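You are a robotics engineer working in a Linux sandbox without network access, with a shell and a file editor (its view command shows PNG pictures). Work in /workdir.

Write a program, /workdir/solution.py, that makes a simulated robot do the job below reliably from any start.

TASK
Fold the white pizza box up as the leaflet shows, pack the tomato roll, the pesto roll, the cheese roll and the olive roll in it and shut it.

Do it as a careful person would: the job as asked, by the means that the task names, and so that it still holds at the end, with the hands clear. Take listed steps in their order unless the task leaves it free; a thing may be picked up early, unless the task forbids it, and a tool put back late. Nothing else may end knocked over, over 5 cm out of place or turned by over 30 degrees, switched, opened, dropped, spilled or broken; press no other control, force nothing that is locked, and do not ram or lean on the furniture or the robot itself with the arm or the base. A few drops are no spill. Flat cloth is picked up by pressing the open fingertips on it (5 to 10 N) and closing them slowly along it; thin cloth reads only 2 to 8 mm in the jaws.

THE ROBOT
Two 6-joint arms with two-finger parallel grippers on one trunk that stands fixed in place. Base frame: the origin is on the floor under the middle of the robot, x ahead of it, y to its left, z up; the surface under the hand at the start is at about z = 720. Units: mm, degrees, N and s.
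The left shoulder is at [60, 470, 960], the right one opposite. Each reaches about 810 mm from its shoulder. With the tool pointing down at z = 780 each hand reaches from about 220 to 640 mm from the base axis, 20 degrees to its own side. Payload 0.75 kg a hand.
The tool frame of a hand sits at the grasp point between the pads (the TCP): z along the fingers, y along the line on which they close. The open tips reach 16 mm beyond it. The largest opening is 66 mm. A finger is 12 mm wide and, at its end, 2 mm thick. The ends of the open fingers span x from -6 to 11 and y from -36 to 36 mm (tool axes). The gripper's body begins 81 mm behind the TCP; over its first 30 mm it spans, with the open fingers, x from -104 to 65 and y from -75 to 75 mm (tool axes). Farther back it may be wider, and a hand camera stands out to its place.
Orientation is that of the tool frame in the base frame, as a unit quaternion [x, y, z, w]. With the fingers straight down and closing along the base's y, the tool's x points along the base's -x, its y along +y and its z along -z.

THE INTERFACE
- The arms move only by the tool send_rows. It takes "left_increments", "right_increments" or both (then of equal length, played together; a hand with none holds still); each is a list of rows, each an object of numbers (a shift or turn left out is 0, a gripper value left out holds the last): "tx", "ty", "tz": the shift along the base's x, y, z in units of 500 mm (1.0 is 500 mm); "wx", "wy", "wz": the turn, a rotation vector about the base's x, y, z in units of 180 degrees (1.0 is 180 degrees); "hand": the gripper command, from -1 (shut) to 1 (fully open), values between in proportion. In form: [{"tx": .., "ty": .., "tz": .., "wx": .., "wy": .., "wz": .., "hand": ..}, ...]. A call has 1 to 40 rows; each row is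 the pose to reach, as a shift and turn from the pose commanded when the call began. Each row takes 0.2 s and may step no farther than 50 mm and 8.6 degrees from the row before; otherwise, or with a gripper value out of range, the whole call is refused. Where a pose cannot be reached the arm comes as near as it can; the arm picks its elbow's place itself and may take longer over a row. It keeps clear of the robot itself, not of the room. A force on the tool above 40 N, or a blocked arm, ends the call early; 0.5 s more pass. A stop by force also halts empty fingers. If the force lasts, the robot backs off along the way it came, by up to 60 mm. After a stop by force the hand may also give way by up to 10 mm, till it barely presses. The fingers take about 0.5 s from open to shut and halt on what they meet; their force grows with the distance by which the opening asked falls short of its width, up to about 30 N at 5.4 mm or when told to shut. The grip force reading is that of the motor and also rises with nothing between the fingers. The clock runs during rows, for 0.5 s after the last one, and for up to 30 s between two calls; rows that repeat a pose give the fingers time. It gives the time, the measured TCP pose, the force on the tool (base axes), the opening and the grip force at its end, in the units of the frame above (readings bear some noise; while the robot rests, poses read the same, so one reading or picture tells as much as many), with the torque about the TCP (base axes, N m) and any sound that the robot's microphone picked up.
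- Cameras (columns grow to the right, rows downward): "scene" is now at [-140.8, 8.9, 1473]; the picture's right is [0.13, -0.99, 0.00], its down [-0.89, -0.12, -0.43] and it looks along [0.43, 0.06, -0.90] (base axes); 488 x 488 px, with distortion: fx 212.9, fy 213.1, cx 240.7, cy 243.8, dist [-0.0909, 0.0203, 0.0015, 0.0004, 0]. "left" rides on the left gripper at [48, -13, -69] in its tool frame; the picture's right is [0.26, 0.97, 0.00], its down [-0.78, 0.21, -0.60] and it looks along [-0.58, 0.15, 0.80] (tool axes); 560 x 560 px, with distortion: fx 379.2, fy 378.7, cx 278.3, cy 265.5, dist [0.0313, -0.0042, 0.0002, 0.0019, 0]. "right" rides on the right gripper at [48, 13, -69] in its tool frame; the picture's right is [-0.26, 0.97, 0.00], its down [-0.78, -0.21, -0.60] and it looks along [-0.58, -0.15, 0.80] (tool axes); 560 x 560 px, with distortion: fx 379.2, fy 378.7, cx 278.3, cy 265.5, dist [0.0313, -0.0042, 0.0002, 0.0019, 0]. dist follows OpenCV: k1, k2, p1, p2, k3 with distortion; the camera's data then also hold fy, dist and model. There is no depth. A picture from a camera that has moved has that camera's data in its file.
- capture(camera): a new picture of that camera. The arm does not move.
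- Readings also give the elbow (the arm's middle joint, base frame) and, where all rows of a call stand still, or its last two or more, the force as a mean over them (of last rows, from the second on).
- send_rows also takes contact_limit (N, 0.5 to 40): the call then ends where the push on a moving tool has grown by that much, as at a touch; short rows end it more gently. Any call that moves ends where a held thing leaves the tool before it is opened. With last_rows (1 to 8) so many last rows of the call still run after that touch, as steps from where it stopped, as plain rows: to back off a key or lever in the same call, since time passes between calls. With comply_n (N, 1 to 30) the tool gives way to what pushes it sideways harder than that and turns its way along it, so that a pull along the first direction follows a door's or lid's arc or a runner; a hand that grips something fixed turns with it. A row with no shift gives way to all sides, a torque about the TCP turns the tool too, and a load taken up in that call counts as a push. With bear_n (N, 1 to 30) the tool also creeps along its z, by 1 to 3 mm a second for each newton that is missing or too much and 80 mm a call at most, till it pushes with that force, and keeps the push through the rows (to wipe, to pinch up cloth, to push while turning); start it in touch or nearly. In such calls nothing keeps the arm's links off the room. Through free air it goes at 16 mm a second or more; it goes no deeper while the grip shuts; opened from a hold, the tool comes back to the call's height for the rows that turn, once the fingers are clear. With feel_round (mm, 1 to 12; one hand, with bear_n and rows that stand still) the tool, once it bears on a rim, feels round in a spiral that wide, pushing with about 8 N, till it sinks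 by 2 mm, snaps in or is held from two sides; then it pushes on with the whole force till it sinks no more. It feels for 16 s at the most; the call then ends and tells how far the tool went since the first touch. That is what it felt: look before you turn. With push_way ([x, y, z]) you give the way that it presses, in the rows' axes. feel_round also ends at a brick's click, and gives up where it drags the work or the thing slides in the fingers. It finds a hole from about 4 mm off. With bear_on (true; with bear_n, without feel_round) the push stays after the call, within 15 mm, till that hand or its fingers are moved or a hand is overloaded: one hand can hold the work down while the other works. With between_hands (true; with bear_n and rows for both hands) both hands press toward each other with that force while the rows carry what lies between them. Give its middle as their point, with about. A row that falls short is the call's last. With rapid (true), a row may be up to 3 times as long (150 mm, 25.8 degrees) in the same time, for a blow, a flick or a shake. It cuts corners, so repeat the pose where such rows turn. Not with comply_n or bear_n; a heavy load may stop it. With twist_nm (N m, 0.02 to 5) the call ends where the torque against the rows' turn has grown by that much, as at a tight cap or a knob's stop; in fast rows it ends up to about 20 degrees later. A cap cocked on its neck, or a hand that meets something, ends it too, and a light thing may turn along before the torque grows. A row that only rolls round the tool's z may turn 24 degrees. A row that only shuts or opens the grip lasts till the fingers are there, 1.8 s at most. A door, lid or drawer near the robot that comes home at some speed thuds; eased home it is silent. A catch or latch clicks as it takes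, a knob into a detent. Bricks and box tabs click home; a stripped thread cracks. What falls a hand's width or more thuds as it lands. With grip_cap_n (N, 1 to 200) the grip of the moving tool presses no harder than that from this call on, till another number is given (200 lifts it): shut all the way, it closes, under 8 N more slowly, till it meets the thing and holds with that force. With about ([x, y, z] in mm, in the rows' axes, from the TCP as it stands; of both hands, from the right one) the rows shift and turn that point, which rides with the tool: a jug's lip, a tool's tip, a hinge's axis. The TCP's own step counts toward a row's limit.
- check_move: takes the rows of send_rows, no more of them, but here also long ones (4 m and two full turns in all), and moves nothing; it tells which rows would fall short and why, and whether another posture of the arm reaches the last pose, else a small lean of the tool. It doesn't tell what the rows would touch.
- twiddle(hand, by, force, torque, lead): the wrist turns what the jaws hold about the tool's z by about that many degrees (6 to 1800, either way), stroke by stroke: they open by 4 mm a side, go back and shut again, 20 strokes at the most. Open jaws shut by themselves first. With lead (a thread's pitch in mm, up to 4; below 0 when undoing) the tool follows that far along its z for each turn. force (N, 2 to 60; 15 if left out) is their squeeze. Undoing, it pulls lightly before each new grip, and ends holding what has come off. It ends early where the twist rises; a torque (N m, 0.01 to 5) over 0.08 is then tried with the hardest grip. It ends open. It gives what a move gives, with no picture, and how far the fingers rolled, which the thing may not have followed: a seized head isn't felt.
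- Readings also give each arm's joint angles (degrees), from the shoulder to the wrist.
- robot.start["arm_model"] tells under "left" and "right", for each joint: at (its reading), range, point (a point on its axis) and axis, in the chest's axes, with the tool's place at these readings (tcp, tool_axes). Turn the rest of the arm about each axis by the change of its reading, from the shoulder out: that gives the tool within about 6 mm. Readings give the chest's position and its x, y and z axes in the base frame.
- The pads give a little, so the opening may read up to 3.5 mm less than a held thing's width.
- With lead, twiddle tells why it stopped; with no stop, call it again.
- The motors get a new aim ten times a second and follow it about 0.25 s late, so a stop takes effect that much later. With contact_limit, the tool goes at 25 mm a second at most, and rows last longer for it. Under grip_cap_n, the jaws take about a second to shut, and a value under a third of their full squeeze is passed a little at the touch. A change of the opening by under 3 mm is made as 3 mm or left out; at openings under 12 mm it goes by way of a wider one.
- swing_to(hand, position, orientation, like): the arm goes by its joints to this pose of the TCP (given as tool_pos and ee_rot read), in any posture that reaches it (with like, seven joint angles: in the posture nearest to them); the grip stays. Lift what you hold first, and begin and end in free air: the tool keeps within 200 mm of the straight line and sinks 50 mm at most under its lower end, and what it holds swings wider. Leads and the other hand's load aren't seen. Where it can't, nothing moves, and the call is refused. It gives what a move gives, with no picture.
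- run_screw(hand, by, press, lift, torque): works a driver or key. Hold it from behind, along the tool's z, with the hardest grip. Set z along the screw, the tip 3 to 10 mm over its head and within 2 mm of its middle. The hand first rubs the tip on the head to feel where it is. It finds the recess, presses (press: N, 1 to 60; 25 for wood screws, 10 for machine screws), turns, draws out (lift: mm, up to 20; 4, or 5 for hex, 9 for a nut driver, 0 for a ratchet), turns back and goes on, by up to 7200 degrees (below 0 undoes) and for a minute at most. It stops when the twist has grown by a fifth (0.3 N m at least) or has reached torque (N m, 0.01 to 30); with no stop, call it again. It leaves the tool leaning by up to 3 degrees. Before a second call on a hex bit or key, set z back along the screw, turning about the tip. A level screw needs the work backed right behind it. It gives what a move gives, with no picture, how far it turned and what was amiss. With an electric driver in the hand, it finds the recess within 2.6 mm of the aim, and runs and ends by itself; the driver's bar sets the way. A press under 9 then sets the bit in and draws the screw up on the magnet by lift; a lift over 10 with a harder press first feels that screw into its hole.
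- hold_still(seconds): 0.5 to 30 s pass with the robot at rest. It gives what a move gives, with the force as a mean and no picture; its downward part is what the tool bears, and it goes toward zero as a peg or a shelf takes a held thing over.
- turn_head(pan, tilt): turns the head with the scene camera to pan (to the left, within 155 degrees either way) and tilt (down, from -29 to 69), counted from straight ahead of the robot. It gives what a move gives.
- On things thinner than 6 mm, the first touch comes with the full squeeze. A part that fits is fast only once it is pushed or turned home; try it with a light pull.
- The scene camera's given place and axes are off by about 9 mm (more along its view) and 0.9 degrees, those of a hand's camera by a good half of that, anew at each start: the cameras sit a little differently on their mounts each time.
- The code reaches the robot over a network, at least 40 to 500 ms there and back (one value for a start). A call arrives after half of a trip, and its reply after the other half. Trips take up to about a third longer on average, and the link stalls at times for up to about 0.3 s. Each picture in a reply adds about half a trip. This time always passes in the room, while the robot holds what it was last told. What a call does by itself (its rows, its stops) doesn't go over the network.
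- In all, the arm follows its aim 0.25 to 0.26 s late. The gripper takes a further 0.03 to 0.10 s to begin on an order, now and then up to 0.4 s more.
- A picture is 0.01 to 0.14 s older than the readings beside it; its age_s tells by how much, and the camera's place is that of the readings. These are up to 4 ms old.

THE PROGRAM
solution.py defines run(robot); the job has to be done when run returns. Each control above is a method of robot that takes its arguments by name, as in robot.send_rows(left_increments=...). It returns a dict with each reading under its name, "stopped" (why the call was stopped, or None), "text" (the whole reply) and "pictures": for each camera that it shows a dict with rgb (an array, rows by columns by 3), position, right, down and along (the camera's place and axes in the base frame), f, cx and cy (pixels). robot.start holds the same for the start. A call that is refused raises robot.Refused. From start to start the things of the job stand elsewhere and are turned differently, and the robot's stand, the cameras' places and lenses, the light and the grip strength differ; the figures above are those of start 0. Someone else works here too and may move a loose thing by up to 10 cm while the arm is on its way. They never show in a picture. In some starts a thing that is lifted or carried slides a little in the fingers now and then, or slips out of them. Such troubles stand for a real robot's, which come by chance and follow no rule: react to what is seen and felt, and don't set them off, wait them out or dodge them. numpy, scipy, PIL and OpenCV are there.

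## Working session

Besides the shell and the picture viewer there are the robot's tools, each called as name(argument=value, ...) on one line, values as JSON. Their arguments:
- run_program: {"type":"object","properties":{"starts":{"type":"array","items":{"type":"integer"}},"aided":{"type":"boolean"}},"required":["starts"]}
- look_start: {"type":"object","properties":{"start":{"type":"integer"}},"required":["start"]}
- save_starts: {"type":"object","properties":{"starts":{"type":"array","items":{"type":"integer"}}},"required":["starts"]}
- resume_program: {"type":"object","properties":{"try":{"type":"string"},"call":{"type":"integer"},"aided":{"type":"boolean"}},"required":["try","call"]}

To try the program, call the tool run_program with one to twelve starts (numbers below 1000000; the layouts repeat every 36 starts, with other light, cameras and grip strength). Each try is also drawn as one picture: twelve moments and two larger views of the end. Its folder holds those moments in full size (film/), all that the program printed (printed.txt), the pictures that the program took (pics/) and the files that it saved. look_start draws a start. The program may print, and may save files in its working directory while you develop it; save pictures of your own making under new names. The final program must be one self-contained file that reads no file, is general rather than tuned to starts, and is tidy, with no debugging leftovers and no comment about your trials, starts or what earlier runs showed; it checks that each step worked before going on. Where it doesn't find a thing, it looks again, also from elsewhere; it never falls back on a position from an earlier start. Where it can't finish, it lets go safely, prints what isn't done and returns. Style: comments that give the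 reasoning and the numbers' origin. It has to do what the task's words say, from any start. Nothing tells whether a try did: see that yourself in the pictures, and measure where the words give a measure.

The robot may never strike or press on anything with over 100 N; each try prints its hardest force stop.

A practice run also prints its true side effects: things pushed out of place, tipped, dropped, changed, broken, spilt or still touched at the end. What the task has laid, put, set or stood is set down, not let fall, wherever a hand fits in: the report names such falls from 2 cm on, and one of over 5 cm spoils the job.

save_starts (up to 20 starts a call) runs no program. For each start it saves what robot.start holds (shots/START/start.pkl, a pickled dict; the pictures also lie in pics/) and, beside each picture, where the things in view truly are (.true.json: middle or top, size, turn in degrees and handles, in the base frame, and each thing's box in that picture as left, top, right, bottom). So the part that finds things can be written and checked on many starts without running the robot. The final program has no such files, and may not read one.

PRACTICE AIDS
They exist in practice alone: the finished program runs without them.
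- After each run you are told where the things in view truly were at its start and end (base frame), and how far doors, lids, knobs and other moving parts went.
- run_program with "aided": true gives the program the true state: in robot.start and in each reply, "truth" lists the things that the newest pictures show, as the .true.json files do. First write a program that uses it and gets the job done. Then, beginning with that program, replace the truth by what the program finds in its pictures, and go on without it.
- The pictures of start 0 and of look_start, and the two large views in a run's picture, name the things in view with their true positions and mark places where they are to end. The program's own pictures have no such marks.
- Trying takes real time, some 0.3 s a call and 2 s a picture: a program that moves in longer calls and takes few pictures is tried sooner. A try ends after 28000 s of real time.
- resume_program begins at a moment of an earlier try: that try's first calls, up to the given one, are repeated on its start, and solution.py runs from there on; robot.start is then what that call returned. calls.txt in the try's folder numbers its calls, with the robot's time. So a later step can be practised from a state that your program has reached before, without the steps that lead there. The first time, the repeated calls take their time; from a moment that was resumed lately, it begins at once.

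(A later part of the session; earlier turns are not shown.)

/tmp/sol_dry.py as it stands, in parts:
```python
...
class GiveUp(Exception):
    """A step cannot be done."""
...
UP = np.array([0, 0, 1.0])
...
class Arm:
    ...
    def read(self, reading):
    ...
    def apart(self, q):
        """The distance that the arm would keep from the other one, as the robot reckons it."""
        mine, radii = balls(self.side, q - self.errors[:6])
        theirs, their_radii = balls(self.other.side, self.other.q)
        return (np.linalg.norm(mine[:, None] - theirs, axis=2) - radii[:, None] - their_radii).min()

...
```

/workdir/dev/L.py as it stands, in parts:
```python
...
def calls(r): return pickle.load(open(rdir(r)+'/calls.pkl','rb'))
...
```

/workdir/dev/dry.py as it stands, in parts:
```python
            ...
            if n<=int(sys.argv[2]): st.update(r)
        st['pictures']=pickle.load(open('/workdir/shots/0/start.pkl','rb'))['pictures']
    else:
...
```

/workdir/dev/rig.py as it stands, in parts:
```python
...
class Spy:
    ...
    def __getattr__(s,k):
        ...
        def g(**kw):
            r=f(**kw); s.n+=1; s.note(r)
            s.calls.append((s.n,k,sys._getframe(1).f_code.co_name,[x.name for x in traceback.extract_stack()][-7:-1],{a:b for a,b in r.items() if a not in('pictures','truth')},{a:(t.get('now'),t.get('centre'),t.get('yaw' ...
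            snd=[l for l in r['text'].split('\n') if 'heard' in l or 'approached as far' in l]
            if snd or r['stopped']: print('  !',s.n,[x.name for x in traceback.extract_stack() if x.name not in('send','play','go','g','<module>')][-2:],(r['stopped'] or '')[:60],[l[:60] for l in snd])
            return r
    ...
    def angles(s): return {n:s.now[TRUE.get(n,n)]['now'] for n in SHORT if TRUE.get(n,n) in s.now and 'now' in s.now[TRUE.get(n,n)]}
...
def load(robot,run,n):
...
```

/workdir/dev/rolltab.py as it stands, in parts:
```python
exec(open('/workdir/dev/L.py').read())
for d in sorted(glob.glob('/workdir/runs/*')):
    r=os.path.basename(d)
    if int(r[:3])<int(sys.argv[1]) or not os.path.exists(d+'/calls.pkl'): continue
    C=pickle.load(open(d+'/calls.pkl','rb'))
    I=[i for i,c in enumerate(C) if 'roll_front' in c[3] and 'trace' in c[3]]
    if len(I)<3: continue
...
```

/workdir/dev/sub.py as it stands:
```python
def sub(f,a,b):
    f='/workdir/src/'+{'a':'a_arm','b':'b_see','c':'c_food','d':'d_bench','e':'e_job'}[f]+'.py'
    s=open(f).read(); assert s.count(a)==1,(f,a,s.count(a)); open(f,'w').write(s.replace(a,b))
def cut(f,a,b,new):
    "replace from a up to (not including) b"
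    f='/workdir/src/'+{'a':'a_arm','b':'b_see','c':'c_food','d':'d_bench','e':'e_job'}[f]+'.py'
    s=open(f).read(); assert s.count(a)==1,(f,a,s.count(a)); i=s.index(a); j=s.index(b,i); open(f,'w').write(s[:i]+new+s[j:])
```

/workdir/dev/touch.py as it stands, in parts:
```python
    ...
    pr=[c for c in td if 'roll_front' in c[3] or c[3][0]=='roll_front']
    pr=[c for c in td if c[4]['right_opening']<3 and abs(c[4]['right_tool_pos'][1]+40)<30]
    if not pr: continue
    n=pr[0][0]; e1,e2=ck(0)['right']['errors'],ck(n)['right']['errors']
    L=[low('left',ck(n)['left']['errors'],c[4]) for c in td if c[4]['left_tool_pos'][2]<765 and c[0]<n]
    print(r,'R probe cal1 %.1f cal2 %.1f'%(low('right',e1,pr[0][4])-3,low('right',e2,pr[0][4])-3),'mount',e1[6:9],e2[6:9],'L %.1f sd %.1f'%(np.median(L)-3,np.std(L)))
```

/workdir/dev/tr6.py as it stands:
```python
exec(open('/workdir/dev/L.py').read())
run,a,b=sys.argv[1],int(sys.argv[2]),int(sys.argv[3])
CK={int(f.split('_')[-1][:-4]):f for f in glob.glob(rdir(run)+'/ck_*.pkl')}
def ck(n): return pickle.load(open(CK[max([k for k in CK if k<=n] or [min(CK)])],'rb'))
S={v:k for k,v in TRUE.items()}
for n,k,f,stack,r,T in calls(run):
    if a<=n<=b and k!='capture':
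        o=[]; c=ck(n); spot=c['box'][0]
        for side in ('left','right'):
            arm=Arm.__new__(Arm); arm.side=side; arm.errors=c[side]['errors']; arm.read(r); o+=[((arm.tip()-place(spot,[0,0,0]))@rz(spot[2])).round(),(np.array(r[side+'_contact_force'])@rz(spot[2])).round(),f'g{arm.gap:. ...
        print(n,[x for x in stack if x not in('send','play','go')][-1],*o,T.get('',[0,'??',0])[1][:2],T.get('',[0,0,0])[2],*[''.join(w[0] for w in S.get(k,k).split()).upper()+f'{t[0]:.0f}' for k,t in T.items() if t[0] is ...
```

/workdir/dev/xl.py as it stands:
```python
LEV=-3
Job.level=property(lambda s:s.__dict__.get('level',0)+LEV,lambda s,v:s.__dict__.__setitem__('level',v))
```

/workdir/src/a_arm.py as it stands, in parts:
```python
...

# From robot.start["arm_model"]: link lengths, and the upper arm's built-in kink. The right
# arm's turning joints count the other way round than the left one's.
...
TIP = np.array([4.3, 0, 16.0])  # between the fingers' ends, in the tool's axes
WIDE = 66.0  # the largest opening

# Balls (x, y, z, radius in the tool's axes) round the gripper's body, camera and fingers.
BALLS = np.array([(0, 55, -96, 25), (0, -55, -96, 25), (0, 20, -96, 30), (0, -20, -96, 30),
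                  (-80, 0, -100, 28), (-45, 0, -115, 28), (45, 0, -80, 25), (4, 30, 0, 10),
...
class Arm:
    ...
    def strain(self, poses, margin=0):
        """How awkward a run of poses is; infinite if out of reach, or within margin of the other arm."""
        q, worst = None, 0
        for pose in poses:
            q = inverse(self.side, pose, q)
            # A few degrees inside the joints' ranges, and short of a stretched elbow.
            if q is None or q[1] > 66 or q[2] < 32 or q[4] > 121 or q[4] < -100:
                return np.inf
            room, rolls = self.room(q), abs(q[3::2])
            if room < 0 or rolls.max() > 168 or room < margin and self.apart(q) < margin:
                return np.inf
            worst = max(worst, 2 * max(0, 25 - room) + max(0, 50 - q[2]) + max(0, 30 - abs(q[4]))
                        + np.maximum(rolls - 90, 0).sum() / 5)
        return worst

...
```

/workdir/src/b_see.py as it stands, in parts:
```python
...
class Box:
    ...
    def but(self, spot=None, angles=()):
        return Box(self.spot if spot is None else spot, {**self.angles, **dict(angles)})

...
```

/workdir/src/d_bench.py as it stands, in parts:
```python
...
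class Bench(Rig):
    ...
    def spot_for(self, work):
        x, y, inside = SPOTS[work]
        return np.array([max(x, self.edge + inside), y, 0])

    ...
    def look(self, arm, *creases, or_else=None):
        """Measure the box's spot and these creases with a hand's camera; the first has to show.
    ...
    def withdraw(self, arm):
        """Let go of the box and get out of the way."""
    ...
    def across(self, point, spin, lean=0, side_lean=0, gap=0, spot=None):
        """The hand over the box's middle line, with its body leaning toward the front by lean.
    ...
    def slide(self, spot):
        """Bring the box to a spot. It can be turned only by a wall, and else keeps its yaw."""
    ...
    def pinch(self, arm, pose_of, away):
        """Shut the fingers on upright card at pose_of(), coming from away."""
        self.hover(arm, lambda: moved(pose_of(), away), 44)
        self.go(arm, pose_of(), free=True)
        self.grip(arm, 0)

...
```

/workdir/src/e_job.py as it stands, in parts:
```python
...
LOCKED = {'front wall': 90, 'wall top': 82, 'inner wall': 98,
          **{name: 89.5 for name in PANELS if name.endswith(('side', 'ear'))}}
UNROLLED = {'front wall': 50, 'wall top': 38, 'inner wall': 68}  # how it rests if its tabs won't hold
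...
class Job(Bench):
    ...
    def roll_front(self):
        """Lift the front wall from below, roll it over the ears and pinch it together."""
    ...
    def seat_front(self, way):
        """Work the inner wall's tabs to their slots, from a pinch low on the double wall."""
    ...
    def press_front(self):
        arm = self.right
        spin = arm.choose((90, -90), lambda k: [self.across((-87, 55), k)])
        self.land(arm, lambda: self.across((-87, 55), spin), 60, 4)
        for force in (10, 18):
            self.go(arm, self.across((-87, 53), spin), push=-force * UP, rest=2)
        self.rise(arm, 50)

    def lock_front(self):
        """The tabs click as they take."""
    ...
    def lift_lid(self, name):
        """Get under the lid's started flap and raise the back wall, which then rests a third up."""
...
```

resume_program(try="111_start127", call=285, aided=true)

```text
start 127: the program ran to its end; ended at 703 s after 56 calls; force stops 4, the hardest at 40 N; side effects: roll board was pushed out of place; picture: runs/115_start127/film.png
truly, at the start (base frame, mm): white pizza box middle [538.0, 346.0, 721.0], turned 5.0 degrees; tomato roll middle [553.0, -86.0, 742.0], turned -78.0 degrees; white pizza box inside top [538.0, 348.0, 723.0], turned 5.0 degrees; pesto roll middle [535.0, 2.0, 742.0], turned 2.0 degrees; cheese roll middle [459.0, -105.0, 742.0], turned 82.0 degrees; olive roll middle [441.0, -17.0, 742.0], turned 162.0 degrees; white pizza box left side middle [414.0, 336.0, 721.0], turned to 0.0 degrees (shut 90.0, open 0.0); white pizza box left front ear middle [424.0, 216.0, 721.0], turned to -0.0 degrees (shut 90.0, open 0.0); white pizza box front wall middle [548.0, 226.0, 721.0], turned to -0.0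 degrees (shut 90.0, open 0.0); white pizza box wall top middle [550.0, 198.0, 721.0], turned to -0.0 degrees (shut 90.0, open 0.0); white pizza box left back ear middle [405.0, 455.0, 721.0], turned to 0.0 degrees (shut 90.0, open 0.0); white pizza box back wall middle [529.0, 465.0, 721.0], turned to -0.0 degrees (shut 90.0, open 0.0); white pizza box inner wall middle [553.0, 169.0, 721.0], turned to -0.0 degrees (shut 90.0, open 0.0); white pizza box right side middle [663.0, 356.0, 721.0], turned to 0.0 degrees (shut 90.0, open 0.0); white pizza box right front ear middle [672.0, 236.0, 721.0], turned to -0.0 degrees (shut 90.0, open 0.0); white pizza box right back ear middle [653.0, 475.0, 721.0], turned to 0.0 degrees (shut 90.0, open 0.0)
truly, at the end (base frame, mm): white pizza box middle [403.0, 73.0, 721.0], turned 0.0 degrees; tomato roll middle [484.0, -310.0, 742.0], turned -80.0 degrees; white pizza box inside top [403.0, 74.0, 723.0], turned 0.0 degrees; pesto roll middle [469.0, -222.0, 742.0], turned -1.0 degrees; cheese roll middle [390.0, -326.0, 742.0], turned 80.0 degrees; olive roll middle [375.0, -238.0, 742.0], turned 159.0 degrees; white pizza box lid flap middle [402.0, 417.0, 722.0], turned to 0.0 degrees (shut 90.0, open 0.0); white pizza box left lid wing middle [288.0, 310.0, 722.0], turned to 0.0 degrees (shut 90.0, open 0.0); white pizza box lid middle [402.0, 307.0, 721.0], turned to -0.0 degrees (shut 90.0, open 0.0); serving board middle [429.0, -274.0, 726.0], turned -80.0 degrees; white pizza box right lid wing middle [517.0, 311.0, 722.0], turned to 0.0 degrees (shut 90.0, open 0.0); white pizza box left back ear middle [332.0, 164.0, 747.0], turned to 87.3 degrees (shut 90.0, open 0.0); white pizza box back wall middle [403.0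, 192.0, 722.0], turned to 0.0 degrees (shut 90.0, open 0.0); white pizza box right back ear middle [474.0, 165.0, 747.0], turned to 87.9 degrees (shut 90.0, open 0.0)
truly, parts that move: white pizza box left side turns from 90 (shut) to 0 (open) degrees: 0 at the start, 0 to 140.8 on the way, 89.2 at the end; white pizza box left front ear turns from 90 (shut) to 0 (open) degrees: -0 at the start, -8.6 to 154.2 on the way, 89.6 at the end; white pizza box front wall turns from 90 (shut) to 0 (open) degrees: -0 at the start, -1.9 to 92.9 on the way, 89.4 at the end; white pizza box wall top turns from 90 (shut) to 0 (open) degrees: -0 at the start, -0.2 to 97.7 on the way, 90.3 at the end; white pizza box left back ear turns from 90 (shut) to 0 (open) degrees: 0 at the start, -8.3 to 155.6 on the way, 87.3 at the end; white pizza box back wall turns from 90 (shut) to 0 (open) degrees: -0 at the start, -0.5 to 0.3 on the way, 0 at the end; white pizza box inner wall turns from 90 (shut) to 0 (open) degrees: -0 at the start, -0.1 to 109.1 on the way, 88.9 at the end; white pizza box right side turns from 90 (shut) to 0 (open) degrees: 0 at the start, 0 to 147.9 on the way, 89.7 at the end
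 293lookr [-2 -2  1];  ! 305 ['roll_front', 'trace'] stopped in row 12 (right hand): the force on the tool passed []
 roll_front(F26) seat_front(F28)  ! 330 ['land', 'touch_down']  ['heard: click, click']
 339lookl [-4  1  1];
== lock_front ck339 t697 
END [403.0, 73.0] y0 FBE88 NBE87
```

```bash
cd /workdir; python3 dev/rolltab.py 115; sed -i 's/^LEV=.*/LEV=4/' dev/xl.py; X=xl dev/mk lock_front 114_start129 378
```

```text
115 127  lev-1.7  82  86  14 |  -90  69  89   5  20 |  -71  59  93  57  26 |  -72  59  93  56  26 | F3
```

resume_program(try="114_start129", call=378, aided=true)

```text
start 129: the program ran to its end; ended at 931 s after 67 calls; force stops 0; side effects: roll board was pushed out of place; picture: runs/116_start129/film.png
truly, at the start (base frame, mm): white pizza box middle [533.0, 305.0, 721.0], turned -2.0 degrees; tomato roll middle [514.0, 36.0, 742.0], turned 7.0 degrees; white pizza box inside top [533.0, 307.0, 723.0], turned -2.0 degrees; pesto roll middle [425.0, 25.0, 742.0], turned 87.0 degrees; cheese roll middle [525.0, -59.0, 742.0], turned 167.0 degrees; olive roll middle [436.0, -70.0, 742.0], turned -113.0 degrees; serving board middle [475.0, -17.0, 726.0], turned 7.0 degrees; white pizza box left side middle [409.0, 309.0, 721.0], turned to 0.0 degrees (shut 90.0, open 0.0); white pizza box left front ear middle [405.0, 189.0, 721.0], turned to -0.0 degrees (shut 90.0, open 0.0); white pizza box inner wall middle [528.0, 128.0, 721.0], turned to -0.0 degrees (shut 90.0, open 0.0); white pizza box left back ear middle [412.0, 428.0, 721.0], turned to 0.0 degrees (shut 90.0, open 0.0); white pizza box wall top middle [529.0, 157.0, 721.0], turned to -0.0 degrees (shut 90.0, open 0.0); white pizza box front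 wall middle [530.0, 185.0, 721.0], turned to -0.0 degrees (shut 90.0, open 0.0); white pizza box back wall middle [537.0, 425.0, 721.0], turned to -0.0 degrees (shut 90.0, open 0.0); white pizza box left lid wing middle [426.0, 546.0, 721.0], turned to 0.0 degrees (shut 90.0, open 0.0); white pizza box right side middle [658.0, 302.0, 721.0], turned to 0.0 degrees (shut 90.0, open 0.0)
truly, at the end (base frame, mm): white pizza box middle [412.0, 78.0, 721.0], turned 1.0 degrees; tomato roll middle [475.0, -214.0, 742.0], turned 8.0 degrees; white pizza box inside top [412.0, 80.0, 723.0], turned 1.0 degrees; pesto roll middle [386.0, -227.0, 742.0], turned 88.0 degrees; cheese roll middle [488.0, -309.0, 742.0], turned 168.0 degrees; olive roll middle [399.0, -322.0, 742.0], turned -112.0 degrees; white pizza box lid flap middle [409.0, 422.0, 722.0], turned to 0.0 degrees (shut 90.0, open 0.0); white pizza box left lid wing middle [295.0, 314.0, 722.0], turned to 0.0 degrees (shut 90.0, open 0.0); white pizza box lid middle [410.0, 312.0, 721.0], turned to -0.0 degrees (shut 90.0, open 0.0); serving board middle [437.0, -268.0, 726.0], turned 8.0 degrees; white pizza box right lid wing middle [524.0, 317.0, 722.0], turned to 0.1 degrees (shut 90.0, open 0.0); white pizza box left back ear middle [341.0, 169.0, 747.0], turned to 88.1 degrees (shut 90.0, open 0.0); white pizza box back wall middle [411.0, 198.0, 721.0], turned to 0.0 degrees (shut 90.0, open 0.0); white pizza box right back ear middle [482.0, 170.0, 747.0], turned to 87.8 degrees (shut 90.0, open 0.0)
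truly, parts that move: white pizza box left side turns from 90 (shut) to 0 (open) degrees: 0 at the start, 0 to 156.2 on the way, 90.1 at the end; white pizza box left front ear turns from 90 (shut) to 0 (open) degrees: -0 at the start, -58.7 to 153.9 on the way, 89.6 at the end; white pizza box inner wall turns from 90 (shut) to 0 (open) degrees: -0 at the start, -0 to 109.4 on the way, 88.7 at the end; white pizza box left back ear turns from 90 (shut) to 0 (open) degrees: 0 at the start, -59.1 to 155.4 on the way, 88.1 at the end; white pizza box wall top turns from 90 (shut) to 0 (open) degrees: -0 at the start, -0.2 to 97.6 on the way, 90.5 at the end; white pizza box front wall turns from 90 (shut) to 0 (open) degrees: -0 at the start, -1.8 to 90.5 on the way, 89.4 at the end; white pizza box back wall turns from 90 (shut) to 0 (open) degrees: -0 at the start, -0.6 to 0.4 on the way, 0 at the end; white pizza box left lid wing turns from 90 (shut) to 0 (open) degrees: 0 at the start, 0 to 0 on the way, 0 at the end
 carry_by_side(F18) 388lookl [-6  2 -1]; 396lookr [-1 -1  0];  ! 411 ['roll_front', 'trace'] stopped in row 14 (right hand): the held thing left the tool []
  ! 413 ['lock_front', 'roll_front'] stopped in row 3 (right hand): the held thing left the tool; []
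 roll_front(F34)  ! 422 ['seat_front', 'rock']  ['heard: click, click']
 seat_front(F32) 443lookl [-6  2 -1];
== lock_front ck443 t925 
END [412.0, 78.0] y1 FBE88 NBE88
```

```bash
cd /workdir; python3 dev/rolltab.py 115; sed -n '/def lock_front/,/def lift_lid/p' src/e_job.py; python3 dev/tr6.py 111:129 374 400 'front wall' 'wall top' 'inner wall' | cut -c1-220| sed 's/\[[^]]*\] \[[^]]*\] g66//' | awk 'NR%2'
```

```text
115 127  lev-1.7  82  86  14 |  -90  69  89   5  20 |  -71  59  93  57  26 |  -72  59  93  56  26 | F3
116 129  lev-1.0  86  85  19 |  -83  79  86   7  31 |  -70  50  88  66  50 |  -79  43  88  91  52 | F13
    def lock_front(self):
        """The tabs click as they take."""
        self.clicks = 0
        for _ in range(5):
            with suppress(Astray):
                if self.box.angles['front wall'] < 80:
                    self.slide(self.spot_for('front wall'))
                    way = self.roll_front()
                else:
                    self.pinch(self.right, lambda: self.across((-90.5, 8), way[0], 0, way[1]), 70 * UP)
                self.seat_front(way)
                self.press_front()
                for arm in self.arms:
                    self.withdraw(arm)
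                if self.clicks:
                    self.look(self.left)
                    break
                self.look(self.left, 'front wall', 'inner wall', or_else=UNROLLED)
        if self.box.angles['front wall'] < 80:
            raise GiveUp('the front wall does not lock')
        self.box = self.box.but(angles=LOCKED)

    def lift_lid(self, name):
374 grip  [  2. -90.   7.] [ 8. 13. -1.] g9 [414.0, 74.0] 0.0 FW90 IW120 WT59 
376 grip  [  2. -90.   7.] [ 8. 12. -2.] g8 [414.0, 74.0] 0.0 FW90 IW120 WT60 
378 rock  [  1. -91.   6.] [-16. -22.  14.] g9 [414.0, 74.0] 0.0 FW90 IW119 WT61 
380 grip  [  1. -91.   6.] [14. 22. -0.] g9 [414.0, 74.0] 0.0 FW90 IW119 WT60 
382 rock  [  0. -92.   4.] [-14. -22.  10.] g10 [414.0, 73.0] 0.0 FW90 IW119 WT60 
384 grip  [  0. -91.   4.] [14. 20. -9.] g18 [414.0, 73.0] 0.0 FW90 IW118 WT56 
386 travel  [  1. -88. 120.] [-20. -23.  -1.] g60 [414.0, 73.0] 0.0 IW72 WT34 FW51 
390 travel  [  47. -170.  153.] [ 8.  8. -3.] g66 [414.0, 73.0] 0.0 IW72 WT34 FW51 
394 travel  [-101.  -87.  192.] [ 1.  0. -9.] g66 [414.0, 73.0] 0.0 IW72 FW51 
398 travel  [-100.  -88.  192.] [ 2.  2. -7.] g66 [414.0, 72.0] 0.0 IW72 FW51 
```

```bash
cd /workdir && python3 - <<'E'
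exec(open('/workdir/dev/sub.py').read())
cut('e','    def lock_front(self):','    def lift_lid(','''    def lock_front(self):
        """The tabs click as they take. Without a click the wall may have unrolled again."""
        def stands():
            for arm in self.arms:
                self.withdraw(arm)
            if self.clicks:
                self.look(self.left)
            else:
                self.look(self.left, 'front wall', 'inner wall', or_else=UNROLLED)
            if self.box.angles['front wall'] > 80:
                self.box = self.box.but(angles=LOCKED)
            return self.box.angles['front wall'] > 80

        self.clicks = 0
        for _ in range(5):
            with suppress(Astray):
                if self.box.angles['front wall'] < 80:
                    self.slide(self.spot_for('front wall'))
                    way = self.roll_front()
                else:
                    self.pinch(self.right, lambda: self.across((-90.5, 8), way[0], 0, way[1]), 70 * UP)
                self.seat_front(way)
                if self.clicks or stands():
                    self.press_front()
                    if stands() and self.clicks:
                        return
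        if not stands():
            raise GiveUp('the front wall does not lock')

''')
exec(open('/workdir/dev/L.py').read())
for r,ns in (('111:1034',(389,390,391,392)),('111:113',(421,))):
    for c in calls(r):
        if c[0] in ns and c[1]!='capture': print(c[0],c[4]['left_tool_pos'],c[4]['left_joint angles'],c[4]['right_tool_pos'],[l[:330] for l in c[4]['text'].split('\n') if 'approached' in l])
E
```

```text
390 [518.5, 321.6, 1038.4] [0.4, 41.9, 0.0, 47.9, 53.9, 115.3, 174.9] [387.5, -75.6, 767.3] ['left hand out of reach, approached as far as the arm can: row 27 (row 27: joint 6 at its end (1 is at the shoulder); short by 13.0 mm and 4.0 degrees)']
391 [518.4, 321.5, 1038.4] [0.3, 41.9, 0.0, 48.0, 54.0, 115.3, 175.0] [387.5, -75.6, 767.3] ['left hand out of reach, approached as far as the arm can: row 1 (row 1: joint 6 at its end (1 is at the shoulder); short by 6.0 mm and 1.0 degrees)']
392 [525.9, 343.2, 885.5] [-2.8, 50.3, 0.0, 62.9, 49.6, 101.0, 160.1] [387.4, -75.6, 767.3] []
421 [503.4, 331.8, 1046.0] [0.2, 39.4, 0.0, 49.8, 51.0, 118.1, 175.4] [385.1, -67.1, 771.0] ['left hand out of reach, approached as far as the arm can: row 28 (row 28: joint 6 at its end (1 is at the shoulder); short by 20.0 mm and 6.0 degrees)']
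```

```bash
cd /workdir && python3 - <<'E'
exec(open('/workdir/dev/sub.py').read())
sub('a','''WIDE = 66.0  # the largest opening
''','''WIDE = 66.0  # the largest opening
# A few degrees inside the joints' ranges, and short of a stretched elbow.
RANGES = np.array([[-180, -180, 32, -168, -100, -168], [180, 66, 180, 168, 121, 168]])
''')
sub('a','''            # A few degrees inside the joints' ranges, and short of a stretched elbow.
            if q is None or q[1] > 66 or q[2] < 32 or q[4] > 121 or q[4] < -100:
                return np.inf
            room, rolls = self.room(q), abs(q[3::2])
            if room < 0 or rolls.max() > 168 or room < margin and self.apart(q) < margin:
''','''            if q is None or (q != np.clip(q, *RANGES)).any():
                return np.inf
            room, rolls = self.room(q), abs(q[3::2])
            if room < 0 or room < margin and self.apart(q) < margin:
''')
sub('a','''                continue
            way = np.vstack([np.linspace(a, b, int(abs''','''                continue
            stops[1:3] = np.clip(stops[1:3], *RANGES)
            way = np.vstack([np.linspace(a, b, int(abs''')
import pickle
st=pickle.load(open('/workdir/shots/0/start.pkl','rb'))
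for s in ('left','right'):
    m=st['arm_model'][s]; print([j['range'] for j in (m['joints'] if 'joints' in m else m)])
E
(P=2 dev/dryall; cat /tmp/dry.out)
```

```text
26:  survey_box(F1) survey_board(F1)DRY WARN few views right 6
done
Traceback (most recent call last):
  File "<stdin>", line 24, in <module>
TypeError: string indices must be integers, not 'str'
```

```bash
cd /workdir && cat > dev/xq.py <<'E'
import builtins
def print(*a,**k):
    with open('log.txt','a') as f: builtins.print(*a,**k,file=f)
    if a and isinstance(a[0],str) and ('FAILED' in a[0] or a[0]=='END'): builtins.print(*a,**k)
E
mkdir -p dev/keep/src_116 && cp src/*.py dev/keep/src_116/; X=xq dev/mk -
```

```text
(no output)
```

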